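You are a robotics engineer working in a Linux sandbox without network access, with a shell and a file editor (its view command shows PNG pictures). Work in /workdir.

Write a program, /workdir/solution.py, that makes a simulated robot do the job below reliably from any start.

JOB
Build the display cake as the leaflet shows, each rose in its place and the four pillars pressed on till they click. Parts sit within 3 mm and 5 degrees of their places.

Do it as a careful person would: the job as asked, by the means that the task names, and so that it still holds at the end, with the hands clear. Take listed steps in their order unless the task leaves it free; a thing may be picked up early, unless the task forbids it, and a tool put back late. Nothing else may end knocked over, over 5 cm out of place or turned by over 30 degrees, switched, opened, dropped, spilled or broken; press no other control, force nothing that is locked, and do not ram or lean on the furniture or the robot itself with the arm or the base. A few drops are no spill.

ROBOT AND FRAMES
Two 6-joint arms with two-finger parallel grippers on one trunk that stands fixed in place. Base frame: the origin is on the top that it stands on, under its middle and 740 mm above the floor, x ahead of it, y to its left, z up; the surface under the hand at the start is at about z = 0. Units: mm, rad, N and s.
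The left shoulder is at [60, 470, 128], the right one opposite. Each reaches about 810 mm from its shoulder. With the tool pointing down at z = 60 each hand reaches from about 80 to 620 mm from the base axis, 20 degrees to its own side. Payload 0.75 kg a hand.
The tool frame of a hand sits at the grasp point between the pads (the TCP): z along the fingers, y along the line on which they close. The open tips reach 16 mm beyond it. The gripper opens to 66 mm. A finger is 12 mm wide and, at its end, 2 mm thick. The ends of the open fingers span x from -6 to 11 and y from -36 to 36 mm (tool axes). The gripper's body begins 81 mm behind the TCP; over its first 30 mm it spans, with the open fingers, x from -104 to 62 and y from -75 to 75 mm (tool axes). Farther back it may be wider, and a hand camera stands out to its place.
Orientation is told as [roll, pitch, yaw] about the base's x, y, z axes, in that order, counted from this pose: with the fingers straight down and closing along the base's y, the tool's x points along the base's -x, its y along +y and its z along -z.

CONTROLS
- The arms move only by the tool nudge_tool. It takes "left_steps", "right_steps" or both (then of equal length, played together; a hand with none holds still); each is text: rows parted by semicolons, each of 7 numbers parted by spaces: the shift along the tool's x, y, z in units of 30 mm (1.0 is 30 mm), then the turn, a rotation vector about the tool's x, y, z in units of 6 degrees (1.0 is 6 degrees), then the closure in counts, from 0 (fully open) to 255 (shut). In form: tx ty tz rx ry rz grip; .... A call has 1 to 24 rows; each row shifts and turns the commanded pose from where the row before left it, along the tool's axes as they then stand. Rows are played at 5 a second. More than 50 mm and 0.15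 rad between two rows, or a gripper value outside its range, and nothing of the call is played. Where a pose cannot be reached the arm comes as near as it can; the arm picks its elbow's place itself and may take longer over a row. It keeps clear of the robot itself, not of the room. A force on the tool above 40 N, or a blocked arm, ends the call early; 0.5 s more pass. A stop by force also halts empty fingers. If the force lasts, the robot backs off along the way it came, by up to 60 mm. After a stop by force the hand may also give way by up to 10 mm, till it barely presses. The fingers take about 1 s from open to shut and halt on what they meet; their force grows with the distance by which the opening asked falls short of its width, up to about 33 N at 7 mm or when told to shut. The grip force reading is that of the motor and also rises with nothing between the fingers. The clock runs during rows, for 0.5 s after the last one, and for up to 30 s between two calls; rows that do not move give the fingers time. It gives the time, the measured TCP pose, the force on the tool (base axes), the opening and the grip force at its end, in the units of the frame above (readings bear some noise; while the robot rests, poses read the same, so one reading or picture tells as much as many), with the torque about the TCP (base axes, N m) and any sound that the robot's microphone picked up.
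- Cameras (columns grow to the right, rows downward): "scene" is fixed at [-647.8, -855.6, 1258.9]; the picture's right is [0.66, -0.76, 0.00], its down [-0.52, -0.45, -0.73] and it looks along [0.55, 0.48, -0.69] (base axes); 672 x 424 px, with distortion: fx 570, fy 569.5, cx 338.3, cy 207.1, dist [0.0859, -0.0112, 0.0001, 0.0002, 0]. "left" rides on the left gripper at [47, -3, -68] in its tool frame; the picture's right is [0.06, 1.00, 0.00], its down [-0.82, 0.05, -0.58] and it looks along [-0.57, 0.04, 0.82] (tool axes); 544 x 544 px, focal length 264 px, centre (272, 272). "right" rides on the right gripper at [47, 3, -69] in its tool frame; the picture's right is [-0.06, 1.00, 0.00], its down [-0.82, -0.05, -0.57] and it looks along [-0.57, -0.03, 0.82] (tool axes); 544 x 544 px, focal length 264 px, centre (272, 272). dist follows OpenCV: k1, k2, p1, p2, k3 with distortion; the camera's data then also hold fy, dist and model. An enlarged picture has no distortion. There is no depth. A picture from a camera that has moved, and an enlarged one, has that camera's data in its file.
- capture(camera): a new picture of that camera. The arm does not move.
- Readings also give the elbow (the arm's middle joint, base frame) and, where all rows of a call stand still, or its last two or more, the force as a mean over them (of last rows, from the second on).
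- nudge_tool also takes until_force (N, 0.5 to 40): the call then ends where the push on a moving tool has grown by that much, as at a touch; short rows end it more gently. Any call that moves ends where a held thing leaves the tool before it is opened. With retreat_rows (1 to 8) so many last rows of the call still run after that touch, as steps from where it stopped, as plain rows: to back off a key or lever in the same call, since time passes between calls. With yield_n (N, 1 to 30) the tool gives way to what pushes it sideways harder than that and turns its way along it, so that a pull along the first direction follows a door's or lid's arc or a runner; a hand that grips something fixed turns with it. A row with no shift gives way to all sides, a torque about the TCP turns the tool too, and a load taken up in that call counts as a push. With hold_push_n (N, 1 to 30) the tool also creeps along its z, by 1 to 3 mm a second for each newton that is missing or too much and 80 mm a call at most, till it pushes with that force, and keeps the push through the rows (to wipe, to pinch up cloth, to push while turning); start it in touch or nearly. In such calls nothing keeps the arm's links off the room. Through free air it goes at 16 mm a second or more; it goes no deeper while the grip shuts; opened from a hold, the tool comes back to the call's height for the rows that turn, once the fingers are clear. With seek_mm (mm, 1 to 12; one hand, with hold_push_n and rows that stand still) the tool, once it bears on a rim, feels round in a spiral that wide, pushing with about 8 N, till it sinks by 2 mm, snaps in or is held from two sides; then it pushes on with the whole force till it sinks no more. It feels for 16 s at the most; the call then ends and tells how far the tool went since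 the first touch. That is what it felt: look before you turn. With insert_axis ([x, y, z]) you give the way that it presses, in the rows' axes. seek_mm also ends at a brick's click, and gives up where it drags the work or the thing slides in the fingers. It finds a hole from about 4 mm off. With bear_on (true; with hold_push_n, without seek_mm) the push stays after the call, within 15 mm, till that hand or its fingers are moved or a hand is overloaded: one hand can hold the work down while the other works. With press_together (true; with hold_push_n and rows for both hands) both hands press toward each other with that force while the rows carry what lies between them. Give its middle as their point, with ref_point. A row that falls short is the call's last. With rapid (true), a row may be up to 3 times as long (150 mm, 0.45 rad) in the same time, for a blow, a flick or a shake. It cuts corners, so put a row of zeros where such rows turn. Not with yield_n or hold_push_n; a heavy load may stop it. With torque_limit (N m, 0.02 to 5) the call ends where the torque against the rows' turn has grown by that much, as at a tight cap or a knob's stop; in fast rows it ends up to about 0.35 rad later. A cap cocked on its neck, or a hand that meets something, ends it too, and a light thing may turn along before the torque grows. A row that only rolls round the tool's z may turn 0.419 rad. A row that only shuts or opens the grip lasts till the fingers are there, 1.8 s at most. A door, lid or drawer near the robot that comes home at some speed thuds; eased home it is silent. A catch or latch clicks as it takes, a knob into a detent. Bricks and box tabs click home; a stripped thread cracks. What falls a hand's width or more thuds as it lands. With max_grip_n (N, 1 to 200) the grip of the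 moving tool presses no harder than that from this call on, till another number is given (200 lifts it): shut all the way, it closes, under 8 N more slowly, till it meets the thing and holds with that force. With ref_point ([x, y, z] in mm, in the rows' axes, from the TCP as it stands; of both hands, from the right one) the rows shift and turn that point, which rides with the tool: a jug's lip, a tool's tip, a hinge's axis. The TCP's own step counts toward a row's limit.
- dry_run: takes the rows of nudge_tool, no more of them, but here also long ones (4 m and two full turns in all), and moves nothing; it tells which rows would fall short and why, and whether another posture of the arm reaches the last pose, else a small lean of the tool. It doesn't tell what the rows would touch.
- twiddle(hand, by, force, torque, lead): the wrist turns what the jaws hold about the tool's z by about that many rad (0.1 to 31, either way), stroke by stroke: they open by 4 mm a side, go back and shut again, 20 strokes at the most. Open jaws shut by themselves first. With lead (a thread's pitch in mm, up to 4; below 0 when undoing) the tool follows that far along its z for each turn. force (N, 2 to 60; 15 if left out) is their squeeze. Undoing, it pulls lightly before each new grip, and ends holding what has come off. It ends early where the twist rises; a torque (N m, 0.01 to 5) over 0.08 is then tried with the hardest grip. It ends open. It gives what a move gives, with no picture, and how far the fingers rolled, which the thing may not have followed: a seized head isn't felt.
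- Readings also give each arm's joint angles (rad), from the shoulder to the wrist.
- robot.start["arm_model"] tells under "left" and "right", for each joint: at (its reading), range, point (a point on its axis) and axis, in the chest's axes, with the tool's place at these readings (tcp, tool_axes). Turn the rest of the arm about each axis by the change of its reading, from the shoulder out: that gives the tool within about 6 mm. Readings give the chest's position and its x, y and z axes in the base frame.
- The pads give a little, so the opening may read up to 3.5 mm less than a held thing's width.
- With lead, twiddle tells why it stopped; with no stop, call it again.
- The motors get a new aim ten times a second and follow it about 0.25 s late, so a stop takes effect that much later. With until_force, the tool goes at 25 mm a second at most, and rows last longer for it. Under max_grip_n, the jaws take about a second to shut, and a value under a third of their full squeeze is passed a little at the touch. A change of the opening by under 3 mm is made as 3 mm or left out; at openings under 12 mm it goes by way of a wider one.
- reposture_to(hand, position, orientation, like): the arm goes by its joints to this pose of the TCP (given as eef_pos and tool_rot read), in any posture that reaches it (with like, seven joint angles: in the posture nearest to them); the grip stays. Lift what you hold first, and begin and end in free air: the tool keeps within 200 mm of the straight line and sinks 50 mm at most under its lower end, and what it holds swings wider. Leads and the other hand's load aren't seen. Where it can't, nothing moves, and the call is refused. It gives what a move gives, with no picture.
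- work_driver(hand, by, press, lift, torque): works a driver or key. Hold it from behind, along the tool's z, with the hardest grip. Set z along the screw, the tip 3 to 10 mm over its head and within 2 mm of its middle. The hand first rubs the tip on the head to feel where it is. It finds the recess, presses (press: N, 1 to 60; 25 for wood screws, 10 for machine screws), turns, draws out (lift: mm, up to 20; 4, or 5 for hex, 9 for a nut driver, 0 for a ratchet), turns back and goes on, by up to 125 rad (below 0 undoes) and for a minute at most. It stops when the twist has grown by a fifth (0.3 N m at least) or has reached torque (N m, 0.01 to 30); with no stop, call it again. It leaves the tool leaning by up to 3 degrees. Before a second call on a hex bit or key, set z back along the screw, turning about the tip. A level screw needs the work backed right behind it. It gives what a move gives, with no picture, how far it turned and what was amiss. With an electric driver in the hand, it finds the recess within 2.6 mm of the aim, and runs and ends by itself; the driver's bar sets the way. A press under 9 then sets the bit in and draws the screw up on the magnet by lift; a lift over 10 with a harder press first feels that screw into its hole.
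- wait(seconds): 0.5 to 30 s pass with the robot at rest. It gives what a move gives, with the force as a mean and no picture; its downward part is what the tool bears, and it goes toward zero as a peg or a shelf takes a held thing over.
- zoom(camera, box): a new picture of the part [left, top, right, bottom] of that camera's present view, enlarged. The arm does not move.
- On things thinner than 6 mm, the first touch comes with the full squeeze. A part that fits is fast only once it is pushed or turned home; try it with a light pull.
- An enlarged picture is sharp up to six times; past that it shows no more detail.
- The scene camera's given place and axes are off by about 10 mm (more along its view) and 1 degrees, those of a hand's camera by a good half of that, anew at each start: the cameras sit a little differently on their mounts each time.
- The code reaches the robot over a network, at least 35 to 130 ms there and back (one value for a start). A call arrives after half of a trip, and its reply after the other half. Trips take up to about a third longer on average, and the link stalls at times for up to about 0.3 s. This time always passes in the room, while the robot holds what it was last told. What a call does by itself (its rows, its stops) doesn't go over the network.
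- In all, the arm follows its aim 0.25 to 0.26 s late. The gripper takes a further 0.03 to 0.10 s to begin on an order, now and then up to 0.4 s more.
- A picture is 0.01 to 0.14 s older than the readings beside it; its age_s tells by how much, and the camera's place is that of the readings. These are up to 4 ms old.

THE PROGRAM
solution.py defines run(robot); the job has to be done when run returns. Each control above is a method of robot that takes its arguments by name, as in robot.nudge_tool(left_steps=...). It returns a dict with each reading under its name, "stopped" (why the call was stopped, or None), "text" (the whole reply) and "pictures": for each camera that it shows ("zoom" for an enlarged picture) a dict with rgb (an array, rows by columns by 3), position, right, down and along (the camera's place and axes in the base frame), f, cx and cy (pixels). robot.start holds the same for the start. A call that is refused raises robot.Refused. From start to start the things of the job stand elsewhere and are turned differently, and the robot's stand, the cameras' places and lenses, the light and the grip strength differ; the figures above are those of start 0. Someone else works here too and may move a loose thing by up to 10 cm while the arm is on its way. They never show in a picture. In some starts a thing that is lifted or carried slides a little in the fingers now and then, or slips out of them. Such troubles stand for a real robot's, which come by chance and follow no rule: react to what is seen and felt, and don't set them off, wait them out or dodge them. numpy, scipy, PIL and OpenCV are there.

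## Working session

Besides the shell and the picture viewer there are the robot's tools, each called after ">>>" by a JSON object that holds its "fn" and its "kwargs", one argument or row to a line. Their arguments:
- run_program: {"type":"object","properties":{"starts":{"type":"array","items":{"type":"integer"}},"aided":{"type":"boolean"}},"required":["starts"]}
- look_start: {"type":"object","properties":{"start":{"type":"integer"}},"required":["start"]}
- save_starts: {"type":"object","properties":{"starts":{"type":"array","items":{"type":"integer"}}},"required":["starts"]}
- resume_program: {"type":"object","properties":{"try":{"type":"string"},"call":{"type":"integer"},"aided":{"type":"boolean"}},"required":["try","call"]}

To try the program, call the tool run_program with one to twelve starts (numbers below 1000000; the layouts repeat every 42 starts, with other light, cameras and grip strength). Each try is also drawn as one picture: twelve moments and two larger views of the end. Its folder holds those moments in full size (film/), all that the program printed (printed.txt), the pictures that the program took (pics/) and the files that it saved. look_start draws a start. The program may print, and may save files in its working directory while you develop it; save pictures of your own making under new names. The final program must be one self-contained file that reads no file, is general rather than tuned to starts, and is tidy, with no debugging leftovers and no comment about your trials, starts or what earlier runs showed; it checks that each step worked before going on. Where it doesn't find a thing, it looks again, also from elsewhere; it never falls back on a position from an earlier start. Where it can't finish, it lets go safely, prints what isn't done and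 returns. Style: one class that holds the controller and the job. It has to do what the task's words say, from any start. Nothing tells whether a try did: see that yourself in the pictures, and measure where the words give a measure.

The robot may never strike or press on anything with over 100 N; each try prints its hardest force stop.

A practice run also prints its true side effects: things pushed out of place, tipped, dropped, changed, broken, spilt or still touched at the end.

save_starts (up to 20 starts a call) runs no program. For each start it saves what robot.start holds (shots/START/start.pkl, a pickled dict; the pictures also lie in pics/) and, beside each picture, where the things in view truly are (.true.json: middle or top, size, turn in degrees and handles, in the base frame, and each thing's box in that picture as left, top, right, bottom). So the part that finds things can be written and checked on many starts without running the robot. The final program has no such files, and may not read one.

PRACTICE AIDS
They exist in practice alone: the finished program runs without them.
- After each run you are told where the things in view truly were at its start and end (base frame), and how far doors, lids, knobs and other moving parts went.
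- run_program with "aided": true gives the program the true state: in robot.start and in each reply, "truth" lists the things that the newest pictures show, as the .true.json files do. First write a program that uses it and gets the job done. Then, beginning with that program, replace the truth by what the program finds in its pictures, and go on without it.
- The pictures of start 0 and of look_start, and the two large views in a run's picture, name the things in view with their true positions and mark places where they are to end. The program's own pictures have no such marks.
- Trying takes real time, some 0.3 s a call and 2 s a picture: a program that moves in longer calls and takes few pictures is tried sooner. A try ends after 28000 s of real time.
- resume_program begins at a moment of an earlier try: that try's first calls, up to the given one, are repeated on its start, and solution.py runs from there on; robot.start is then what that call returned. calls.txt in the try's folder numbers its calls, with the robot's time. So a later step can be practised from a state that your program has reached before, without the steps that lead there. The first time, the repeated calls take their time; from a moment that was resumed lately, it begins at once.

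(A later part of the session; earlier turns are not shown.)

```bash
cd /workdir; cat src/c_vision.py src/d_finding.py
```

```text
# -------------------------------------------------------------------- vision
# A view is a picture (rgb) with the camera's pose (x right, y down, z along),
# its focal length f and its principal point (centre).

# Colour: hue, hue tolerance, least and most saturation, least and most value.
COLOURS = {
    "table": (185, 35, 0.22, 1.0, 8, 255),
    "white": (0, 180, 0.0, 0.22, 28, 255),
    "pearl": (35, 180, 0.0, 0.35, 28, 255),
    "ivory": (40, 40, 0.0, 0.4, 22, 255),
    "brown": (8, 24, 0.22, 0.66, 14, 170),
    "red": (354, 16, 0.62, 1.0, 14, 255),
    "pink": (335, 22, 0.22, 0.68, 35, 255),
    "yellow": (52, 22, 0.5, 1.0, 20, 255),
    "gold": (52, 32, 0.3, 1.0, 20, 255),
    "board": (65, 45, 0.25, 1.0, 14, 255),
    "wood": (38, 24, 0.14, 0.68, 40, 255),
    "green": (115, 42, 0.3, 1.0, 10, 200),
    "hole": (0, 180, 0.0, 1.0, 0, 75),
}


def hsv(rgb):
    return cv2.cvtColor(np.ascontiguousarray(rgb, np.float32), cv2.COLOR_RGB2HSV)


def has_colour(image, colour):
    """Which pixels of an HSV image have the named colour."""
    hue, tolerance, pale, strong, dark, bright = COLOURS[colour]
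    h, s, v = np.moveaxis(image, -1, 0)
    if colour in ("gold", "wood"):
        pale = np.where(v > 235, 0.03, pale)
    if colour == "ivory":
        tolerance = np.where(s < 0.22, 180, tolerance)
    return ((abs((h - hue + 180) % 360 - 180) <= tolerance) & (s >= pale) & (s <= strong)
            & (v >= dark) & (v <= bright + (bright == 255) * 99))


def project(view, points):
    """Pixels and depths of points."""
    local = (points - view.pose[:3, 3]) @ view.pose[:3, :3]
    depth = np.maximum(local[..., Z], 2.0)
    return view.centre + view.f * local[..., :2] / depth[..., None], depth


def on_level(view, pixels, height):
    """Where the rays of pixels meet a level plane; rays that miss it end far away."""
    pixels = np.asarray(pixels, float)
    rays = np.concatenate([(pixels - view.centre) / view.f, np.ones_like(pixels[..., :1])], -1) @ view.pose[:3, :3].T
    return view.pose[:3, 3] + rays * (height - view.pose[Z, 3]) / np.minimum(rays[..., Z:], -1e-3)


def sample(image, pixels):
    """Image values at pixels (rows, columns, 2)."""
    pixels = (pixels - 0.5).astype(np.float32)
    return cv2.remap(image, pixels[..., 0], pixels[..., 1], cv2.INTER_LINEAR, borderMode=cv2.BORDER_REPLICATE)


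def lookup(image, pixels):
    rows, columns = image.shape[:2]
    return image[np.clip(pixels[..., 1], 0, rows - 1).astype(int), np.clip(pixels[..., 0], 0, columns - 1).astype(int)]


def covers(shape, eye):
    """For each pair of pieces, whether the first is in front of the second as seen from a point."""
    middles, halves = np.array([p.middle for p in shape]), np.array([p.half for p in shape])
    rise, distance = middles[:, None, Z] - middles[:, Z], length(middles[:, :2] - eye[:2]) - halves[:, X]
    stacked = abs(rise) >= halves[:, None, Z] + halves[:, Z] - 0.5
    tops = middles[:, Z] + halves[:, Z]
    return np.where(stacked, (rise > 0) == (eye[Z] > np.minimum(tops[:, None], tops)), distance[:, None] < distance)


def draw(view, shape, pose):
    """Index of the piece seen at each pixel (-1: none), and each piece's outline points."""
    labels, outlines = np.full(view.rgb.shape[:2], -1), []
    in_front = np.c_[covers(shape, (inverse(pose) @ view.pose)[:3, 3]), np.ones(len(shape), bool)]
    for index, solid in enumerate(shape):
        pixels, depth = project(view, carry(pose, solid.points))
        pixels = np.clip(pixels, -3e4, 3e4)
        hull = cv2.convexHull(pixels.astype(np.float32), returnPoints=False)[:, 0]
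        outlines.append(solid.points[hull])
        low, high = np.clip([pixels.min(0), pixels.max(0) + 1], 0, len(labels)).astype(int)
        window = labels[low[Y]:high[Y], low[X]:high[X]]
        if window.size and depth.max() > 2:
            filled = cv2.fillConvexPoly(np.zeros(window.shape, np.uint8),
                                        np.round((pixels[hull] - low - 0.5) * 16).astype(np.int32), 1, shift=4)
            window[(filled > 0) & in_front[index, window]] = index
    return labels, outlines


def outline_points(view, shape, pose):
    """Points of a shape's visible outline, with outward picture normals and piece indices."""
    labels, outlines = draw(view, shape, pose)
    colours = np.array([p.colour for p in shape] + ["background"])
    found = []
    for index, corners in enumerate(outlines):
        corners = np.vstack([corners, corners[:1]])
        pixels = project(view, carry(pose, corners))[0]
        way = np.r_[0, np.cumsum(length(np.diff(pixels, axis=0)) + 1e-6)]
        count = int(np.clip(way[-1] / 5, 16, 110))
        at = np.interp((np.arange(count) + 0.5) / count * way[-1], way, np.arange(len(way)))
        side, part = at.astype(int), (at % 1)[:, None]
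        points = corners[side] * (1 - part) + corners[side + 1] * part
        spots = project(view, carry(pose, points))[0]
        normals = unit(pixels[side + 1] - pixels[side])[:, ::-1] * (1, -1)
        normals *= np.sign(np.sum(normals * (spots - pixels.mean(0)), 1))[:, None]
        outside = lookup(labels, spots + 2.5 * normals)
        keep = ((lookup(labels, spots - 1.5 * normals) == index) & (colours[index] != "none")
                & (colours[outside] != colours[index]) & (colours[outside] != "none")
                & (spots.min(1) > 4) & (spots.max(1) < len(labels) - 4) & ~lookup(view.hidden, spots))
        found.append((points[keep], normals[keep], np.full(keep.sum(), index)))
    return [np.concatenate(column) for column in zip(*found)]


def find_edges(view, shape, pose, reach):
    """Looks for the picture's edges within reach (mm) of a shape's outline."""
    points, normals, pieces = outline_points(view, shape, pose)
    spots, depth = project(view, carry(pose, points))
    slack = np.array([p.slack for p in shape])[pieces]
    edges = Record(view=view, points=points, normals=normals, pieces=pieces, slack=slack, spots=spots,
                   size=depth / view.f, found=np.zeros(len(points), bool))
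    if not len(points):
        return edges
    steps, side = np.arange(-20, 21), 4
    step = np.maximum((reach + slack) / edges.size / 14, 0.5)
    line = spots[:, None] + (steps * step[:, None])[..., None] * normals[:, None]
    along = (normals[:, ::-1] * (1, -1) * step[:, None])[:, None]
    profile = sum(sample(view.rgb, line + k * along) for k in (-1.5, 0, 1.5)) / 3
    tones, inside = hsv(profile), np.zeros(profile.shape[:2], bool)
    for index in set(pieces):
        inside[pieces == index] = has_colour(tones[pieces == index], shape[index].colour)
    soft = np.log(profile + 25)
    change = soft[:, side + 1:1 - side] - soft[:, side - 1:-side - 1]
    contrast = length(change - 0.7 * change.mean(-1, keepdims=True))
    score = (np.minimum(contrast, 0.15 + 0.2 * contrast) * inside[:, :-2 * side]
             * np.where(inside[:, 2 * side:], 0.35, 1) * np.exp(-0.5 * (steps[side:-side] / 14) ** 2))
    best, rows = score.argmax(1), np.arange(len(points))
    window = profile[rows[:, None], best[:, None] + np.arange(2 * side + 1)] ** 2.2
    span = window[:, :1] - window[:, -1:]
    share = np.clip(np.sum((window - window[:, -1:]) * span, -1) / (np.sum(span ** 2, -1) + 1e-9), 0, 1)
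    edges.spots = spots + ((steps[best] + share.sum(1) - 0.5) * step)[:, None] * normals
    edges.found = (score[rows, best] > 0.015) & ~lookup(view.hidden, edges.spots)
    return edges


def edge_gaps(edges, pose):
    """Distances (mm) between a shape's outline and the edges found for it."""
    spots = project(edges.view, carry(pose, edges.points))[0]
    return np.sum((spots - edges.spots) * edges.normals, 1) * edges.size


def fit_pose(views, shape, pose, spread, reaches=(4, 2, 1, 0.6)):
    """Fits a shape's pose to views.

    spread tells how far the pose may be off: along and about the base's axes.
    Returns the pose and the share of its outline that lies on edges.
    """
    middle = shift(*middle_of(shape, pose))
    centred, spread, step = inverse(middle) @ pose, np.asarray(spread, float), np.zeros(6)

    def moved(x):
        return middle @ twist(x * spread) @ centred

    def residuals(x):
        return np.concatenate([(edge_gaps(e, moved(x)) / n)[e.found] for e, n in zip(edges, noise)])

    for reach in reaches:
        edges = [find_edges(view, shape, moved(step), reach) for view in views]
        noise = [0.2 * reach + 0.3 * e.size + e.slack for e in edges]
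        for _ in range(5):
            gaps = residuals(step)
            slopes = np.stack([residuals(step + d) - gaps for d in np.eye(6) * 1e-3], 1) * 1e3
            weighted = slopes.T * (0.3 / (1 + gaps ** 2))
            step = step - np.linalg.solve(weighted @ slopes + np.eye(6), weighted @ gaps + step)
    total = sum(len(e.points) for e in edges)
    return moved(step), np.sum(abs(residuals(step)) < 2) / max(total, 20)



# How far a guessed pose may be off, for a thing that rests on a level surface and for one that may not.
ON_SURFACE = (10, 10, 1.0, 0.02, 0.02, 0.4)
LEANING = (10, 10, 6, 0.25, 0.25, 0.4)


def camera_pose(picture):
    pose = shift(*picture["position"])
    axes = np.stack([picture["right"], picture["down"], picture["along"]], 1)
    pose[:3, :3] = Rotation.from_matrix(axes).as_matrix()
    return pose


def heading(pose):
    return np.arctan2(pose[Y, X], pose[X, X])


def azimuth_of(direction):
    return np.arctan2(direction[Y], direction[X]) / DEG


def tilt_of(pose):
    return np.arccos(np.clip(pose[Z, Z], -1, 1)) / DEG


def standing(pose):
    """The pose set level on the table, with its place and heading kept."""
    return shift(*pose[:2, 3]) @ turn(Z, heading(pose))


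def blobs(mask, least):
    """The connected patches of a mask with at least that many pixels, largest first."""
    labels = ndimage.label(mask)[0]
    sizes = np.bincount(labels.ravel())
    return [labels == i for i in np.argsort(-sizes) if i and sizes[i] >= least]


def pixels_of(mask):
    return np.argwhere(mask)[:, ::-1] + 0.5


def spot_cake(view, last_pose, brightness):
    """A first guess of the cake's pose, from its bright plate and sockets on the dark icing."""
    smooth = cv2.GaussianBlur(view.rgb, (0, 0), 1)
    icing, patches = smooth[..., 0] > 1.06 * smooth[..., 1], []
    for patch in blobs(has_colour(hsv(smooth), "white") & (smooth.min(2) > brightness) & ~view.hidden, 12)[:20]:
        patch = ndimage.binary_fill_holes(patch)
        away = cv2.distanceTransform((~patch).astype(np.uint8), cv2.DIST_L2, 3)
        rim = (away > 2.5) & (away < 5) & ~view.hidden
        if rim.any() and icing[rim].mean() > 0.55:
            patches.append((patch, (away > 0) & (away < 1.5) & ~view.hidden))
    if not patches or patches[0][0].sum() < 1500:
        return None
    rim = on_level(view, pixels_of(patches[0][1]), PLATE_TOP)[:, :2]
    *middle, radius = least_squares(lambda c: length(rim - c[:2]) - c[2], [*rim.mean(0), PLATE_RADIUS],
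                                    loss="cauchy", f_scale=2).x
    scale = (PLATE_RADIUS + 0.5) / radius
    spots = [(on_level(view, pixels_of(p).mean(0), TIER_TOP)[:2] - middle) * scale for p, _ in patches[1:]]
    if last_pose is None:
        headings, needed = np.arange(-180, 180) * DEG, 3
    else:
        headings, needed = heading(last_pose) + np.arange(-10, 11) * DEG, 2
    sockets = carry(turn(Z, headings), np.c_[SOCKETS, np.zeros(3)])[..., :2]
    misses = np.minimum(length(sockets[:, :, None] - np.array([(0, 0)] + spots)).min(2), 9)
    best = misses.sum(1).argmin()
    if np.sum(misses[best] < 9) < needed:
        return None
    eye = view.pose[:3, 3]
    return shift(*(eye + (np.r_[middle, PLATE_TOP] - eye) * scale)) @ shift(z=-PLATE_TOP) @ turn(Z, headings[best])


def measure_cake(view, last_pose):
    """The bare cake's pose as one view shows it, or None."""
    guesses = [spot_cake(view, last_pose, brightness) for brightness in (55, 100, 150, 200)]
    fits = [fit_pose([view], SHAPES["bottom tier"], guess, (30, 30, 30, 0.1, 0.1, 0.1), (9, 6, 4, 2, 1, 1))
            for guess in guesses if guess is not None]
    pose, quality = max(fits, key=lambda fit: fit[1], default=(None, 0))
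    return pose if quality > 0.6 else None


def trace_cake(views, shape, pose):
    """The cake's pose after it was moved from a pose by up to a hand's width, and the fit's quality."""
    def best(pieces, guesses, spread, reaches):
        return max((fit_pose(views, pieces, guess, spread, reaches) for guess in guesses), key=lambda fit: fit[1])

    steps = np.arange(-105, 106, 30)
    pose, _ = best(shape[:4], shift(*grid(steps, steps)) @ pose, (30, 30, 0.01, 1e-4, 1e-4, 1e-4), (25, 12, 6, 3))
    return best(shape, pose @ turn(Z, np.arange(0, 360, 6) * DEG), (2, 2, 0.01, 1e-4, 1e-4, 0.06), (5, 3, 2))


def white_balance(view, cake_pose):
    """Gains that make the cake's white plate neutral."""
    colours = view.rgb[(draw(view, SHAPES["bottom tier"], cake_pose)[0] == 3) & ~view.hidden]
    colours = colours[colours.max(1) <= max(243, np.percentile(colours.max(1), 3))]
    white = np.median(colours / colours.mean(1, keepdims=True), 0)
    return (1 / white).astype(np.float32)


def crop(view, point, width, size=96):
    """A small view of width (mm) round a point."""
    pixel, depth = project(view, point)
    scale = size * depth / (width * view.f)
    matrix = np.c_[np.eye(2) * scale, size / 2 - 0.5 - (pixel - 0.5) * scale]
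    smooth = cv2.GaussianBlur(view.rgb, (0, 0), max(0.4 / scale, 0.5))
    hidden = cv2.warpAffine(view.hidden.astype(np.uint8), matrix, (size, size), flags=cv2.INTER_NEAREST, borderValue=1)
    return Record(pose=view.pose, f=view.f * scale, centre=(view.centre - pixel) * scale + size / 2,
                  rgb=cv2.warpAffine(smooth, matrix, (size, size)), hidden=hidden > 0)


def colour_match(view, kind, pose):
    """How well a thing's colours match a small view, for each shift of its image."""
    shape, tones = SHAPES[kind], hsv(view.rgb)
    labels = draw(view, shape, pose)[0]
    colours = np.array([p.colour for p in shape] + ["background"])[labels]
    band = ndimage.binary_dilation(labels >= 0, iterations=4) & (labels < 0)
    foreign = 0.6 * has_colour(tones, LOOSE[kind].colour) + 0.4 * ~has_colour(tones, "table")
    pairs = [(np.where(view.hidden, 0, -foreign), 1.0 * band)]
    for colour in {p.colour for p in shape}:
        votes = np.where(has_colour(tones, colour), 1, -0.5 * has_colour(tones, "table"))
        pairs.append((np.where(view.hidden, 0.25, votes), 1.0 * (colours == colour)))
    return sum(cv2.filter2D(votes, -1, template, borderType=cv2.BORDER_CONSTANT)
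               for votes, template in pairs) / max(np.sum(labels >= 0), 1)


def outline_match(view, kind, pose):
    """How well a thing's outline matches the edges in a small view, for each shift of its image."""
    def directions(image, faint):
        across, down = (cv2.Sobel(image, -1, *order) for order in ((1, 0), (0, 1)))
        return np.array([across ** 2 - down ** 2, 2 * across * down]) / (across ** 2 + down ** 2 + faint ** 2)

    seen = directions(np.log(view.rgb.mean(2, dtype=float) + 25), 0.25) * ~view.hidden
    drawn = directions(cv2.GaussianBlur(1.0 * (draw(view, SHAPES[kind], pose)[0] >= 0), (0, 0), 0.7), 1.5)
    return sum(cv2.filter2D(edges, -1, template, borderType=cv2.BORDER_CONSTANT)
               for edges, template in zip(seen, drawn)) / (np.hypot(*drawn).sum() + 1)


def shows(view, shape, pose):
    """Whether a view has a free sight of most of a thing."""
    small = crop(view, middle_of(shape, pose), 1.8 * span_of(shape), 32)
    covered = draw(small, shape, pose)[0] >= 0
    return covered.sum() > 20 and small.hidden[covered].mean() < 0.4


def judge(views, kind, pose, spread):
    """Fits a guessed pose to views; the score (up to 1) joins outline and colours."""
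    shape = SHAPES[kind]
    pose, quality = fit_pose(views, shape, pose, spread, (9, 7) * (spread is LEANING) + (5, 3, 2, 1, 0.7))
    smalls = [crop(view, middle_of(shape, pose), 1.8 * span_of(shape)) for view in views]
    match = np.mean([colour_match(small, kind, pose)[48, 48] for small in smalls])
    is_usual = abs(tilt_of(pose) - LOOSE[kind].tilts[0]) < 10
    score = max(0.6 * match + 0.4 * quality, quality - 0.1) + 0.06 * is_usual
    return Record(kind=kind, pose=pose, score=score, is_sure=is_usual and score > 0.7)


def guesses_near(view, kind, point, level):
    """For each way in which a thing can rest, its likeliest poses near a point, with how well they match."""
    shape = SHAPES[kind]
    small, found = crop(view, point, 2.4 * span_of(shape)), []
    for tilt in LOOSE[kind].tilts:
        guesses = []
        for rest in resting(kind, tilt):
            height = level + middle_of(shape, rest)[Z]
            centred = shift(*on_level(small, (48, 48), height)[:2], level) @ rest
            match = colour_match(small, kind, centred) + 0.6 * outline_match(small, kind, centred)
            best = np.array(np.unravel_index(match.argmax(), match.shape))[::-1]
            guesses.append((match.max(), shift(*on_level(small, best, height)[:2], level) @ rest))
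        found += sorted(guesses, key=lambda guess: -guess[0])[:3]
    found.sort(key=lambda guess: -guess[0])
    return [guess for guess in found if guess[0] > found[0][0] - 0.3]


def spot(view, others, kind, level, allowed):
    """The things of a kind that a view shows resting at a level, at points that are allowed.

    Each guess also has to agree with those of the other views that show it.
    """
    shape, found = SHAPES[kind], []
    coloured = has_colour(hsv(cv2.GaussianBlur(view.rgb, (0, 0), 0.8)), LOOSE[kind].colour)
    coloured = ndimage.binary_opening(coloured & ~view.hidden, iterations=2)
    pixels = pixels_of(coloured)
    coloured[coloured] = allowed(on_level(view, pixels, level + 10))
    patches = blobs(coloured, 40)[:10]
    while patches:
        patch = patches.pop(0)
        point = on_level(view, pixels_of(patch).mean(0), level + 15)
        if not 0.05 < patch.sum() * (project(view, point)[1] / view.f / span_of(shape)) ** 2 < 5:
            continue
        guesses = guesses_near(view, kind, point, level)
        views = [view] + [other for other in others if shows(other, shape, guesses[0][1])][:2]
        fits = [judge(views, kind, pose, ON_SURFACE) for match, pose in guesses if match > 0.45]
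        best = max(fits, key=lambda fit: fit.score, default=None)
        if best and best.score > 0.5:
            found.append(best)
            covered = ndimage.binary_dilation(draw(view, shape, best.pose)[0] >= 0, iterations=3)
            patches += blobs(patch & ~covered, 40) if np.any(patch & covered) else []
    return found


def turned_to_pins(views, pose):
    """The upper plate's pose, turned about its axis to where the views show its pins."""
    def evidence(turned):
        edges = [find_edges(view, SHAPES["upper plate"], turned, 2) for view in views]
        return sum(np.sum((e.found & (e.pieces > 1)) / (1 + 4 * edge_gaps(e, turned) ** 2)) for e in edges)
    return max(pose @ turn(Z, np.arange(-45, 45, 1.5) * DEG), key=evidence)


def table_limits(views):
    """The least and the most x and y of the table top, as these views show it."""
    xs = np.arange(-895, 900, 10.0)
    cells, seen = np.stack([*np.meshgrid(xs, xs, indexing="ij"), np.zeros((len(xs),) * 2)], -1), False
    for view in views:
        pixels, depth = project(view, cells)
        tones = hsv(view.rgb)
        top = ndimage.binary_opening(has_colour(tones, "table") & (tones[..., 2] < 240) & ~view.hidden, iterations=3)
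        seen = seen | (lookup(top, pixels) & (depth > 50) & (abs(pixels / len(top) - 0.5).max(-1) < 0.5))
    top = blobs(ndimage.binary_opening(seen), 1)[0]
    return np.array([xs[top.sum(axis) > 12][[0, -1]] for axis in (1, 0)]).T


def spot_leaflet(views, low, high):
    """The leaflet's pose, from the line along which it stands on the table between two x."""
    feet = []
    for view in views:
        tones = hsv(view.rgb)
        paper = ndimage.binary_opening(has_colour(tones, "white") & (tones[..., 2] > 60) & ~view.hidden, iterations=2)
        table = ndimage.binary_opening(has_colour(tones, "table"), iterations=2)
        feet.append(on_level(view, pixels_of(paper & ndimage.binary_dilation(table, iterations=8)), 0))
    feet = np.vstack(feet)
    feet, best = feet[(feet[:, X] > low) & (feet[:, X] < high)], (0, None)
    for angle in np.arange(-30, 31) * DEG:
        local = carry(turn(Z, -angle), feet)
        taken, xs, ys = np.histogram2d(local[:, X], local[:, Y], (np.arange(0, 900, 6), np.arange(-900, 900, 10)))
        support = ndimage.uniform_filter1d(1.0 * (taken > 0), 42, axis=1)
        i, j = np.unravel_index(support.argmax(), support.shape)
        if support[i, j] > best[0]:
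            best = support[i, j], turn(Z, angle) @ shift(xs[i], ys[j]) @ turn(Y, LEAFLET_LEAN)
    if best[0] < 0.5:
        return None
    return fit_pose(views, SHAPES["leaflet"][:1], best[1], (15, 40, 0.5, 0.002, 0.002, 0.05), (30, 15, 8, 4, 3))[0]


def read_rose_order(view, leaflet):
    """The small roses from left to right, as the leaflet's view from above draws them."""
    across, up = np.meshgrid(np.arange(-5, -205, -0.25), np.arange(110, 6, -0.25))
    page = sample(view.rgb, project(view, carry(leaflet, np.stack([0 * up, across, up], -1)))[0])
    ink = ndimage.binary_opening(~has_colour(hsv(page), "white"), iterations=2)
    for patch in blobs(ndimage.binary_opening(ndimage.binary_fill_holes(ink), iterations=6), 8000):
        middle, radius = cv2.minEnclosingCircle(pixels_of(patch).astype(np.float32))
        if patch.sum() < 0.85 * np.pi * radius ** 2:
            continue
        votes = []
        for x, y in SOCKETS:
            icon = middle + (np.array([-y, -x]) + np.stack(np.meshgrid(*[np.arange(-8, 9)] * 2), -1)) * radius / 125
            tones = hsv(sample(page, icon))
            votes.append({kind: has_colour(tones, LOOSE[kind].colour).mean() for kind in SMALL_ROSES})
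        order = [max(vote, key=vote.get) for vote in votes]
        if len(set(order)) == 3:
            return order
    return None
```

```bash
cd /workdir; cat src/e_motion.py
```

```text
# ---------------------------------------------------------------- controller


class CakeBuilder:
    """Drives the two arms and builds the cake."""

    def __init__(self, robot):
        self.robot = robot
        self.random = np.random.default_rng(0)
        self.errors = {hand: np.zeros(17) for hand in HANDS}
        self.joints, self.opening, self.force, self.clicks = {}, {}, {}, 0
        self.note(robot.start)
        self.command = dict(self.joints)
        self.trim = {hand: np.zeros(6) for hand in HANDS}
        self.closure = dict.fromkeys(HANDS, 0)
        self.held = dict.fromkeys(HANDS)
        self.mount = {hand: inverse(arm_links(hand, self.joints[hand])[2])
                      @ camera_pose(robot.start["pictures"][hand]) for hand in HANDS}
        self.balance = {hand: np.ones(3, np.float32) for hand in HANDS}
        self.table = np.array([(-100.0, -560.0), (600.0, 560.0)])
        self.things = [thing("fixtures", np.eye(4), FIXTURES), thing("unknown", np.eye(4), UNKNOWN_TABLE),
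                       thing("unknown", shift(x=395) @ turn(Y, LEAFLET_LEAN), UNKNOWN_LEAFLET)]
        self.cake, self.misfit, self.built, self.last_point = None, 0.0, [], np.array([140.0, 0.0, 0.0])
        self.claim, self.barred = dict.fromkeys(HANDS), {hand: [] for hand in HANDS}
        self.lens = {hand: robot.start["pictures"][hand] for hand in HANDS}

    # --- the arms as read and as they truly stand

    def note(self, reply):
        for hand in HANDS:
            tool = shift(*reply[hand + "_eef_pos"])
            tool[:3, :3] = Rotation.from_euler("xyz", reply[hand + "_tool_rot"]).as_matrix()
            self.joints[hand] = arm_joints(hand, tool @ DOWN)
            self.opening[hand] = reply[hand + "_opening"]
            self.force[hand] = np.array(reply[hand + "_contact_force"], float)
        self.reply, self.is_moving = reply, True
        self.clicks += any(sound in reply["text"] for sound in ("snap", "click"))

    def base_error(self, hand):
        shoulder = shift(*SHOULDER[hand])
        return shoulder @ twist(np.r_[self.errors[hand][6:11], 0]) @ inverse(shoulder)

    def links(self, hand, joints=None):
        """True poses of upper arm, forearm and tool at these joint readings."""
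        joints = self.joints[hand] if joints is None else joints
        base = self.base_error(hand)
        return [base @ link for link in arm_links(hand, joints + self.errors[hand][:6])]

    def tool(self, hand, joints=None):
        return self.links(hand, joints)[2]

    def eye(self, hand):
        """The camera's true pose in the tool frame."""
        return self.mount[hand] @ twist(self.errors[hand][11:])

    def joints_for(self, hand, tool):
        """Joint readings at which the tool truly has these pose(s)."""
        joints = arm_joints(hand, inverse(self.base_error(hand)) @ tool) - self.errors[hand][:6]
        joints[..., (3, 5)] = (joints[..., (3, 5)] + np.pi) % (2 * np.pi) - np.pi
        return joints

    # --- collisions

    def balls(self, hand, joints, opening=None):
        """Centres (..., n, 3) and radii of balls that fill an arm: load, fingers, hand, links.

        With an opening given, the hand is taken to be empty.
        """
        upper, fore, tool = self.links(hand, joints)
        fingers = finger_balls(opening or self.opening[hand])
        groups = [(tool, fingers), (tool, HAND_BALLS), (fore, FORE_BALLS), (upper, UPPER_BALLS)]
        if self.held[hand] and not opening:
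            groups.insert(0, (tool @ self.held[hand].pose, shape_balls(self.held[hand].shape)))
        return (np.concatenate([carry(pose, b[:, :3]) for pose, b in groups], -2),
                np.concatenate([b[:, 3] + 4 * (b[:, 3] > 12) for _, b in groups]))

    def thing_gaps(self, centres, radii, skip=()):
        """For each piece of each thing, how far each set of balls (n, balls, 3) is from it."""
        gaps = []
        for item in self.things:
            if among(item, skip):
                continue
            local = carry(inverse(item.pose), centres)
            low = np.min([p.middle - p.half for p in item.shape], 0) - FAR
            high = np.max([p.middle + p.half for p in item.shape], 0) + FAR
            rows, columns = np.nonzero(np.all((local > low - radii[:, None]) & (local < high + radii[:, None]), -1))
            for solid in item.shape if len(rows) else ():
                gap = np.full(len(centres), FAR)
                np.minimum.at(gap, rows, depth_outside(solid, local[rows, columns]) - radii[columns])
                gaps.append(gap)
        return gaps

    def other_balls(self, hand):
        """Balls that fill the other arm, also in the postures that it is about to take."""
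        other = OTHER[hand]
        joints = np.vstack([self.joints[other]] + (self.claim[other] or []))
        centres, radii = self.balls(other, joints)
        return centres.reshape(-1, 3), np.tile(radii, len(joints))

    def gaps(self, hand, joints, opening=None, skip=()):
        """Distances (obstacles, n) from the arm at joints (n, 6) to the table and all else.

        With an opening given, a grip is being planned: the load and the other arm are left out.
        """
        centres, radii = self.balls(hand, joints, opening)
        walls = np.minimum(self.table[1, :2] - centres[..., :2], centres[..., Y:Z] - self.table[0, Y]).min(-1)
        gaps = [(centres[..., Z] - radii).min(1), (walls - radii).min(1) - 5]
        gaps += self.thing_gaps(centres, radii, skip)
        links = len(FORE_BALLS) + len(UPPER_BALLS)
        own = length(centres[:, :-links - 3, None] - centres[:, None, -links:])
        gaps.append((own - radii[:-links - 3, None] - radii[-links:]).min((1, 2)) + 8)
        if not opening:
            others, sizes = self.other_balls(hand)
            room = cdist(centres.reshape(-1, 3), others) - sizes
            gaps.append((room.min(1).reshape(len(joints), -1) - radii).min(1) - 5)
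        gaps = np.array(gaps)
        gaps[1, np.any((joints < JOINT_LOW) | (joints > JOINT_HIGH), 1)] = -1
        return gaps

    def strain(self, hand, tools, least=1.0, **options):
        """How awkward each tool pose is; infinite where it is out of reach or collides."""
        joints = self.joints_for(hand, tools).reshape(-1, 6)
        room = np.minimum(joints - JOINT_LOW, JOINT_HIGH - joints)
        cost, inside = np.full(len(joints), np.inf), room.min(1) > 0.015
        if inside.any():
            gaps = self.gaps(hand, joints[inside], **options)
            awkward = (np.sum(np.maximum(1 - gaps / 16, 0) ** 2, 0) * 2
                       + np.sum(np.maximum(1 - room[inside] / 0.25, 0) ** 2, 1)
                       + 0.1 * joints[inside, 3] ** 2 + 0.03 * joints[inside, 5] ** 2)
            cost[inside] = np.where(gaps.min(0) >= least, awkward, np.inf)
        return cost.reshape(tools.shape[:-2])

    # --- motion

    def rows(self, hand, path):
        poses = arm_links(hand, np.vstack([self.command[hand], path]))[2]
        steps = untwist(inverse(poses[:-1]) @ poses[1:]) / np.repeat([30, 6 * DEG], 3)
        return {hand + "_steps": "; ".join(" ".join(f"{v:.5f}" for v in step) + f" {self.closure[hand]}"
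                                           for step in steps)}

    def joint_line(self, hand, first, last, step):
        """Joint angles from first to last, with the tool moving about step (mm) between them."""
        probes = self.tool(hand, np.linspace(first, last, 9))
        moves = untwist(inverse(probes[:-1]) @ probes[1:])
        way = 8 * max(length(moves[:, :3]).max(), 260 * length(moves[:, 3:]).max())
        count = int(max(way, 220 * abs(last - first).max()) / step) + 1
        return np.linspace(first, last, count + 1)[1:]

    def play(self, hand, path, **options):
        """Plays commanded joint angles; tells whether the arm got through them."""
        for start in range(0, len(path), 24):
            rows = path[start:start + 24]
            try:
                self.note(self.robot.nudge_tool(**self.rows(hand, rows), **options))
            except self.robot.Refused:
                return False
            self.command[hand] = rows[-1]
            if self.reply["stopped"] or "out of reach" in self.reply["text"]:
                self.command[hand], self.trim[hand] = self.joints[hand], np.zeros(6)
                return False
        return True

    def permits(self, hand, tools):
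        """Whether the robot's own guard lets the tool come to the last of these poses by way of the others."""
        goals = self.joints_for(hand, tools)
        path = np.vstack([np.linspace(self.command[hand], goals[0], 9)[1:], goals[1:]])
        return "last pose" not in self.robot.dry_run(**self.rows(hand, path))["text"]

    def drive(self, hand, joints, step=30):
        """Moves the joints in a straight line to these readings."""
        return self.play(hand, self.joint_line(hand, self.command[hand], joints + self.trim[hand], step))

    def steer(self, hand, tool, step=12):
        """One short, straight move to a tool pose, allowing for the joints' friction."""
        now, goal = self.tool(hand), self.joints_for(hand, tool)
        count = int(apart(now, tool, 200) / step) + 1
        lead = self.trim[hand] + JOINT_FRICTION * np.tanh((goal - self.joints[hand]) / 0.002)
        done = self.play(hand, self.joints_for(hand, between(now, tool, count)) + lead)
        if done:
            self.trim[hand] = self.trim[hand] + 0.7 * np.clip(goal - self.joints[hand], -0.02, 0.02)
        return done

    def settle(self, hand, tool, within):
        """Steers to a tool pose until the fingers, or the foot of what they hold, are within that many mm.

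        Height counts less than the way across. Tells whether nothing stopped the arm.
        """
        def is_there():
            now, goal = self.tool(hand) @ tip, tool @ tip
            return length(np.r_[(now - goal)[:3, 3] * (1, 1, 0.35), 25 * untwist(inverse(now) @ goal)[3:]]) < within

        tip = self.held[hand].pose if self.held[hand] else np.eye(4)
        for _ in range(10):
            if is_there() and self.is_moving and within <= 1:
                self.rest(0.7)
            if is_there():
                break
            if not self.steer(hand, tool):
                return False
        return True

    def route(self, hand, goal):
        """Joint angles of the corners of a free way to the goal, or None."""
        start = self.joints[hand]
        ends = np.array([start, goal])
        tools = self.tool(hand, ends)
        at_ends = self.gaps(hand, ends) - 1
        if at_ends[:, 1].min() < -1.5:
            return None
        raised = self.joints_for(hand, shift(z=[[30], [70], [130], [200]]) @ tools).reshape(-1, 6)
        raised = np.clip(raised, JOINT_LOW + 0.02, JOINT_HIGH - 0.02)
        for count in (0, 40, 200, 200, 200, 200):
            scattered = start + (goal - start) * self.random.random((count, 1))
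            scattered += self.random.normal((0, -0.3, 0, 0, 0, 0), (0.4, 0.35, 0.4, 0.4, 0.4, 0.4), (count, 6))
            nodes = np.vstack([raised, scattered])
            nodes = np.vstack([ends, nodes[self.gaps(hand, nodes).min(0) > 12]])
            costs = cdist(nodes * JOINT_WEIGHT, nodes * JOINT_WEIGHT) + 0.15
            free = set()
            for _ in range(60):
                before, chain = dijkstra(costs, indices=0, return_predecessors=True)[1], [1]
                while chain[0] > 0:
                    chain.insert(0, before[chain[0]])
                if chain[0] < 0:
                    break
                for a, b in set(zip(chain, chain[1:])) - free:
                    line = self.joint_line(hand, nodes[a], nodes[b], 12)
                    away = cdist(self.tool(hand, line)[:, :3, 3], tools[:, :3, 3])
                    gaps = self.gaps(hand, line)
                    if (np.any(gaps.min(0) < np.minimum((at_ends.min(0) + 0.2 * away).min(1), 22))
                            or np.any(gaps[0] < np.minimum((at_ends[0] + 0.5 * away).min(1), 90))):
                        costs[a, b] = costs[b, a] = 0
                        break
                    free.add((a, b))
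                else:
                    return nodes[chain[1:]]
        return None

    def travel(self, hand, tool):
        """Takes the tool to a pose by a free way; tells whether it got there."""
        corners = self.route(hand, self.joints_for(hand, tool))
        if corners is None:
            return False
        return all(self.drive(hand, joints, 20 if self.held[hand] else 32) for joints in corners)

    def grip(self, hand, opening, force=200):
        self.closure[hand] = int(np.clip(255 * (1 - opening / FULL_OPENING), 0, 255))
        self.play(hand, np.array([self.command[hand]] * 2), max_grip_n=force)

    def rest(self, seconds):
        self.note(self.robot.wait(seconds=seconds))
        self.is_moving = False

    def park(self, hand):
        """Draws a hand back over its own side of the table, well above everything."""
        swing, reach, height = grid([20, 0, 35], [260, 220, 300], [330, 380])
        swing = SIDE[hand] * swing * DEG
        tools = shift(*SHOULDER[hand][:2], height) @ turn(Z, swing) @ shift(x=reach) @ DOWN
        if length(tools[:, :3, 3] - self.tool(hand)[:3, 3]).min() < 25:
            return True
        order = np.argsort(self.strain(hand, tools, 15))
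        if not any(self.travel(hand, tool) for tool in tools[order[:3]]):
            return False
        if self.closure[hand] and not self.held[hand]:
            self.grip(hand, FULL_OPENING)
        return True

    # --- pictures

    def look(self, hand, point=None, width=None):
        """A view from a hand's camera: all of it, or enlarged to width (mm) round a point."""
        if self.is_moving:
            self.rest(0.7)
        lens, pose = self.lens[hand], self.tool(hand) @ self.eye(hand)
        size = len(lens["rgb"])
        pixel, half = (0, 0), size // 2
        if point is not None:
            camera = Record(pose=pose, f=lens["f"], centre=np.array([lens["cx"], lens["cy"]]))
            pixel, depth = project(camera, point)
            half = int(np.clip(width / 2 * camera.f / depth, 46, half))
        u, v = (int(p) for p in np.clip(pixel, half, size - half))
        picture = self.robot.zoom(camera=hand, box=[u - half, v - half, u + half, v + half])["pictures"]["zoom"]
        return Record(hand=hand, joints=dict(self.joints), openings=dict(self.opening), pose=pose, f=picture["f"],
                      centre=np.array([picture["cx"], picture["cy"]]), rgb=picture["rgb"] * self.balance[hand])

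    def mask(self, view, point=None, skip=()):
        """The view with a mark on what the arms and the known things hide of a point, or else on all that they cover."""
        hidden = np.zeros(view.rgb.shape[:2], np.uint8)
        eye, bodies = view.pose[:3, 3], []
        for hand in HANDS:
            centres, radii = self.balls(hand, view.joints[hand])
            pixels, depths = project(view, centres)
            seen = (depths > 1.2 * radii + 4) & (radii > 12) & (abs(pixels).max(1) < 2e4)
            if point is not None:
                seen &= length(centres - eye) - radii < length(point - eye) + 5
            sizes = radii * view.f * length(centres - eye) / depths ** 2
            for pixel, size in zip(pixels[seen], sizes[seen]):
                cv2.circle(hidden, tuple(int(p) for p in pixel), int(size), 1, -1)
            tool, held = self.tool(hand, view.joints[hand]), self.held[hand]
            bodies.append((finger_shape(view.openings[hand] - 1), tool))
            if held and not among(held, skip):
                bodies.append((held.shape, tool @ held.pose))
        for item in self.things:
            if among(item, skip):
                continue
            shape = item.shape
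            if point is not None:
                way = carry(inverse(item.pose), [point, point + unit(eye - point)])
                shape = [p for p in shape if np.diff(depth_outside(p, way))[0] < 0]
            bodies += [(shape, item.pose)] if shape else []
        for shape, pose in bodies:
            hidden[draw(view, shape, pose)[0] >= 0] = 1
        return Record(**{**vars(view), "hidden": cv2.dilate(hidden, np.ones((5, 5), np.uint8)) > 0})

    def aims(self, hand, point, distance, elevation, azimuth, roll, pitch):
        """Tool poses from which the camera sees a point (angles in degrees)."""
        return (shift(*point) @ turn(Z, azimuth * DEG) @ turn(Y, (elevation - 90) * DEG) @ shift(z=distance) @ DOWN
                @ turn(Z, (90 + roll) * DEG) @ turn(X, pitch * DEG) @ inverse(self.eye(hand)))

    # --- calibration

    def find_cake(self, hand, sightings):
        """Looks at the middle of the table, and ever farther from it, until a view shows the cake."""
        for spread in range(0, 120, 10):
            point = np.r_[self.random.normal(self.cake.pose[:2, 3] if self.cake else (310, 0), spread), 60]
            tools = self.aims(hand, point, *grid([330, 380], [55, 70], SIDE[hand] * np.r_[30:80:15], [0], [16]))
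            costs = self.strain(hand, tools, 25)
            if (np.isfinite(costs.min()) and self.travel(hand, tools[costs.argmin()])
                    and self.sight_cake(self.look(hand), sightings)):
                return True
        return False

    def calibrate(self, hand, sightings):
        """Looks at the cake from many postures and learns the arm's errors from that."""
        low, high = (190, 30, -180, -70, -8), (380, 88, 180, 70, 14)
        drawn = self.random.uniform(low, high, (1500, 5)).T
        tools = self.aims(hand, self.cake.pose[:3, 3] + (0, 0, 70), *drawn)
        tools = tools[self.strain(hand, tools, 25) < 1.2]
        postures, chosen = self.joints_for(hand, tools), [self.joints[hand]]
        for _ in range(CALIBRATION_VIEWS):
            chosen.append(postures[cdist(postures * POSTURE_WEIGHT, np.array(chosen) * POSTURE_WEIGHT).min(1).argmax()])
        tools = list(self.tool(hand, np.array(chosen[1:])))
        while tools:
            away = length((self.joints_for(hand, np.array(tools)) - self.joints[hand]) * JOINT_WEIGHT)
            if self.travel(hand, tools.pop(away.argmin())):
                known = sum(s.hand == hand for s in sightings) > 2
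                self.sight_cake(self.look(hand, self.cake.pose[:3, 3] + (0, 0, 60), 280 if known else 350), sightings)
        return sum(s.hand == hand for s in sightings) >= 5

    def sight_cake(self, view, sightings):
        """Measures the cake in a view, if it is seen, and brings arms and cake into line with all such views."""
        view = self.mask(view, skip=self.things)
        pose = measure_cake(view, self.cake and self.cake.pose)
        if pose is None:
            return False
        if not any(s.hand == view.hand for s in sightings):
            self.balance[view.hand] = self.balance[view.hand] * white_balance(view, pose)
        if not self.cake:
            self.cake = thing("bottom tier", standing(pose))
        sightings.append(Record(hand=view.hand, joints=view.joints[view.hand], cake=inverse(view.pose) @ pose))
        start, top = self.cake.pose, shift(z=PLATE_TOP)

        def residuals(x):
            self.errors = dict(zip(HANDS, x[:34].reshape(2, 17) * ERROR_SPREAD))
            self.cake.pose = start @ shift(x[34], x[35]) @ turn(Z, x[36] / 100)
            gaps = [x[:34]]
            for hand in {s.hand for s in sightings}:
                joints, cakes = map(np.array, zip(*[(s.joints, s.cake) for s in sightings if s.hand == hand]))
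                off = untwist(inverse(self.cake.pose @ top) @ self.tool(hand, joints) @ self.eye(hand) @ cakes @ top)
                off = (off / (0.25, 0.25, 0.3, 0.002, 0.002, 0.0015)).ravel()
                gaps.append(off / (1 + off ** 2 / 9) ** 0.25)
            return np.concatenate(gaps)

        guess = np.r_[np.ravel([self.errors[hand] / ERROR_SPREAD for hand in HANDS]), 0, 0, 0]
        self.misfit = np.sum(residuals(least_squares(residuals, guess, max_nfev=12).x) ** 2)
        return True
```

```bash
cd /workdir; cat src/f_survey.py src/h_job.py
```

```text
    # --- getting to know the table

    def prepare(self):
        """Calibrates both arms on the cake; begins anew if the views disagree, as when it is moved meanwhile."""
        for hand in HANDS:
            self.grip(hand, FULL_OPENING)
        for limit in (300, 600, np.inf):
            self.cake, self.errors, sightings = None, {hand: np.zeros(17) for hand in HANDS}, []
            if (all(self.park(OTHER[hand]) and self.find_cake(hand, sightings) and self.calibrate(hand, sightings)
                    for hand in HANDS) and self.park("right") and self.find_cake("left", sightings)
                    and self.misfit < limit):
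                self.things.append(self.cake)
                self.built.append(self.cake)
                return True
        return False

    def known(self, *kinds):
        return [item for item in self.things if item.kind in kinds]

    def forget(self, items):
        self.things = [item for item in self.things if not among(item, items)]

    def on_table(self, points):
        low = np.maximum(self.table[0] + 15, (-20, -np.inf))
        return np.all((points[..., :2] > low) & (points[..., :2] < self.table[1] - 15), -1)

    def take_viewpoint(self, hand, point, distance, elevation, azimuth=(-180, 180), pitch=(0, 10), across=None,
                       clear=20, skip=()):
        """Moves a hand to where its camera has a free sight, clear mm wide, of a point.

        The ranges are in mm and degrees; across is an azimuth to look square to, as far as can be.
        """
        low, high = np.transpose([distance, elevation, azimuth, (-40, 40), pitch])
        drawn = self.random.uniform(low, high, (900, 5)).T
        tools = self.aims(hand, point, *drawn)
        costs = self.strain(hand, tools, 10) + 0.3 * length((self.joints_for(hand, tools) - self.joints[hand])
                                                            * JOINT_WEIGHT)
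        if across is not None:
            costs += 1.5 * np.cos((drawn[2] - across) * DEG) ** 2
        good = np.argsort(costs)[:min(np.isfinite(costs).sum(), 150)]
        if not len(good):
            return False
        costs = costs[good] + 3 * self.blocked(hand, tools[good], point, clear, skip)
        return any(self.travel(hand, tool) for tool in tools[good[np.argsort(costs)[:3]]])

    def blocked(self, hand, tools, point, clear, skip):
        """How far (0 to 1 and more) things and the other arm reach into the sight of a point."""
        eyes = (tools @ self.eye(hand))[:, :3, 3]
        share = np.linspace(0.08, 0.9, 20)
        line, radii = point + share[:, None] * (eyes - point)[:, None], clear * (1 - share)
        others, sizes = self.other_balls(hand)
        arm = (cdist(line.reshape(-1, 3), others[sizes > 0]) - sizes[sizes > 0]).min(1).reshape(len(eyes), -1)
        gaps = self.thing_gaps(line, radii, [*skip, *self.known("unknown")]) + [(arm - radii).min(1)]
        return np.sum(np.maximum(-np.array(gaps), 0), 0) / clear

    def overview(self, hand, x, y):
        """A wide view of the table round a point, or None."""
        if self.take_viewpoint(hand, np.array([x, y, 20.0]), (310, 380), (60, 88), pitch=(8, 18), clear=80):
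            return self.look(hand)
        return None

    def loose(self, *kinds):
        return [item for item in self.known(*kinds or LOOSE) if not among(item, self.built)]

    def missing(self, kind):
        return LOOSE[kind].count - len(self.known(kind)) - sum(bool(h) and h.kind == kind for h in self.held.values())

    def adopt(self, fits):
        """Adds the best of these finds to the known things, as long as such things are missing."""
        for fit in sorted(fits, key=lambda fit: -fit.score):
            middle = middle_of(SHAPES[fit.kind], fit.pose)
            if self.missing(fit.kind) and all(length(middle - middle_of(item.shape, item.pose)) > 18
                                              for item in self.loose() + self.known(fit.kind)):
                self.things.append(thing(fit.kind, fit.pose, is_sure=fit.is_sure))

    def collect(self, views):
        """Adds to the known things all the missing ones that these views show on the table."""
        for kind in filter(self.missing, LOOSE):
            masked = [self.mask(view, skip=self.known("unknown")) for view in views]
            self.adopt([fit for i, view in enumerate(masked)
                        for fit in spot(view, masked[:i] + masked[i + 1:], kind, 0, self.on_table)])

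    def showing(self, views, item):
        """Those of the views that have a free sight of a thing, with a mark on what is in front of it."""
        middle = middle_of(item.shape, item.pose)
        masked = [self.mask(view, middle, [item]) for view in views
                  if abs(project(view, middle)[0] / len(view.rgb) - 0.5).max() < 0.5]
        return [view for view in masked if shows(view, item.shape, item.pose)]

    def collect_near(self, views, kind, points):
        """Adds a missing thing that lies on or leans against others, near one of some points of their surfaces."""
        bare = [self.mask(view, skip=self.known(*TOPS, "block")) for view in views]
        guesses = [guess for point in points for view in bare
                   for guess in guesses_near(view, kind, point + (0, 0, 15), point[Z])[:3]]
        fits = []
        for _, pose in sorted(guesses, key=lambda guess: -guess[0])[:40]:
            masked = self.showing(views, thing(kind, pose))
            if len(masked) > 1:
                fits.append(judge(masked, kind, pose, LEANING))
        self.adopt([fit for fit in fits if fit.score > 0.55])

    def review(self, views):
        """Brings the loose things up to date with views: someone may have moved them."""
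        for item in self.loose():
            masked = self.showing(views, item)
            if masked:
                fit = judge(masked, item.kind, item.pose, ON_SURFACE)
                item.pose = fit.pose
                if fit.score < 0.5:
                    self.forget([item])
        self.collect(views)

    def survey(self):
        """Finds the table's edges, the leaflet and the loose things."""
        views = []
        for hand in HANDS:
            for x, y in ((140, 140), (190, 340), (400, 400), (450, 190)):
                views.append(self.overview(hand, x, -SIDE[hand] * y))
            self.park(hand)
        views = [self.mask(view, skip=self.known("unknown")) for view in views if view]
        self.table = table_limits(views)
        leaflet = spot_leaflet(views, self.cake.pose[X, 3], self.table[1, X] - 60)
        if leaflet is None:
            return False
        self.things.append(thing("leaflet", leaflet))
        self.collect(views)
        self.forget(self.known("unknown"))
        return True

    def read_leaflet(self):
        """The order of the small roses, or None."""
        leaflet = self.known("leaflet")[0]
        panel = carry(leaflet.pose, [(0, -105, 55)])[0]
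        hand = "left" if panel[Y] > 0 else "right"
        facing = heading(leaflet.pose) / DEG
        for _ in range(5):
            if self.take_viewpoint(hand, panel, (220, 330), (25, 55), (facing - 35, facing + 35), clear=50,
                                   skip=[leaflet]):
                order = read_rose_order(self.look(hand, panel, 200), leaflet.pose)
                if order:
                    return order
        return None


    # --- the job

    def add(self, kind, place):
        """Puts a part of a kind in its place (in the cake's frame); tells whether it sits there."""
        item, self.barred = None, {hand: [] for hand in HANDS}
        for _ in range(12):
            seat = self.cake.pose @ place
            item = item or self.locate(kind, seat)
            move = item and self.plan(item, seat)
            is_held = move and self.pick(item, move)
            if move and not is_held:
                self.barred[move.hand].append((item.pose @ move.grip, 2))
            item = hands = None
            if not is_held:
                continue
            if move.is_final:
                hands = self.fit_part(move.hand, place)
            else:
                self.put_down(move.hand, move.target)
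            if not hands:
                self.give_up(move.hand)
                continue
            item = self.let_go(move.hand)
            item.pose, quality = self.measure_over_cake(hands, item, item.pose)
            if kind == "pillar" or (quality > 0.45 and self.sits(item.pose, place, kind)):
                self.built.append(item)
                return True
            if quality <= 0.45:
                self.forget([item])
                item, self.last_point = None, seat[:3, 3]
        return False

    def over(self, height):
        """A place over the part that was fitted last, at a height of the cake."""
        return shift(*(inverse(self.cake.pose) @ self.built[-1].pose)[:2, 3], height)

    def steps(self, order):
        """The leaflet's steps: which part goes where, in the cake's frame."""
        yield "red rose", shift(z=PLATE_TOP - STEM)
        for kind, socket in zip(order, SOCKETS):
            yield kind, shift(*socket, TIER_TOP + 0.75 - STEM)
        for peg in sorted(PEGS, key=lambda peg: -length(carry(self.cake.pose, [(*peg, 0)])[0] - SHOULDER["right"])):
            yield "pillar", shift(*peg, PLATE_TOP)
        yield "upper plate", shift(z=PLATE_TOP + PILLAR_HEIGHT - PIN)
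        yield "top tier", self.over(PLATE_TOP + PILLAR_HEIGHT + UPPER_PLATE)
        yield "topper", self.over(PLATE_TOP + PILLAR_HEIGHT + UPPER_PLATE + TOP_TIER - PLUG)

    def build(self):
        """Does the job, step by step; returns what isn't done."""
        if not self.prepare():
            return "all of it, since the bottom tier wasn't found"
        if not any(self.survey() for _ in range(3)):
            return "all of it, since the leaflet wasn't found"
        order = self.read_leaflet()
        if not order:
            return "all of it, since the leaflet couldn't be read"
        for kind, place in self.steps(order):
            if not self.add(kind, place):
                return f"fitting the {kind}, and the steps after it"
        return None

    def run(self):
        """Builds the cake, then frees the hands and draws them back."""
        try:
            undone = self.build()
        except self.robot.Refused as refusal:
            undone = f"the rest of the job, since the robot refused a call ({refusal})"
        for hand in HANDS:
            self.give_up(hand)
            self.park(hand)
        print(f"Not done: {undone}." if undone else "The cake is built.")
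```

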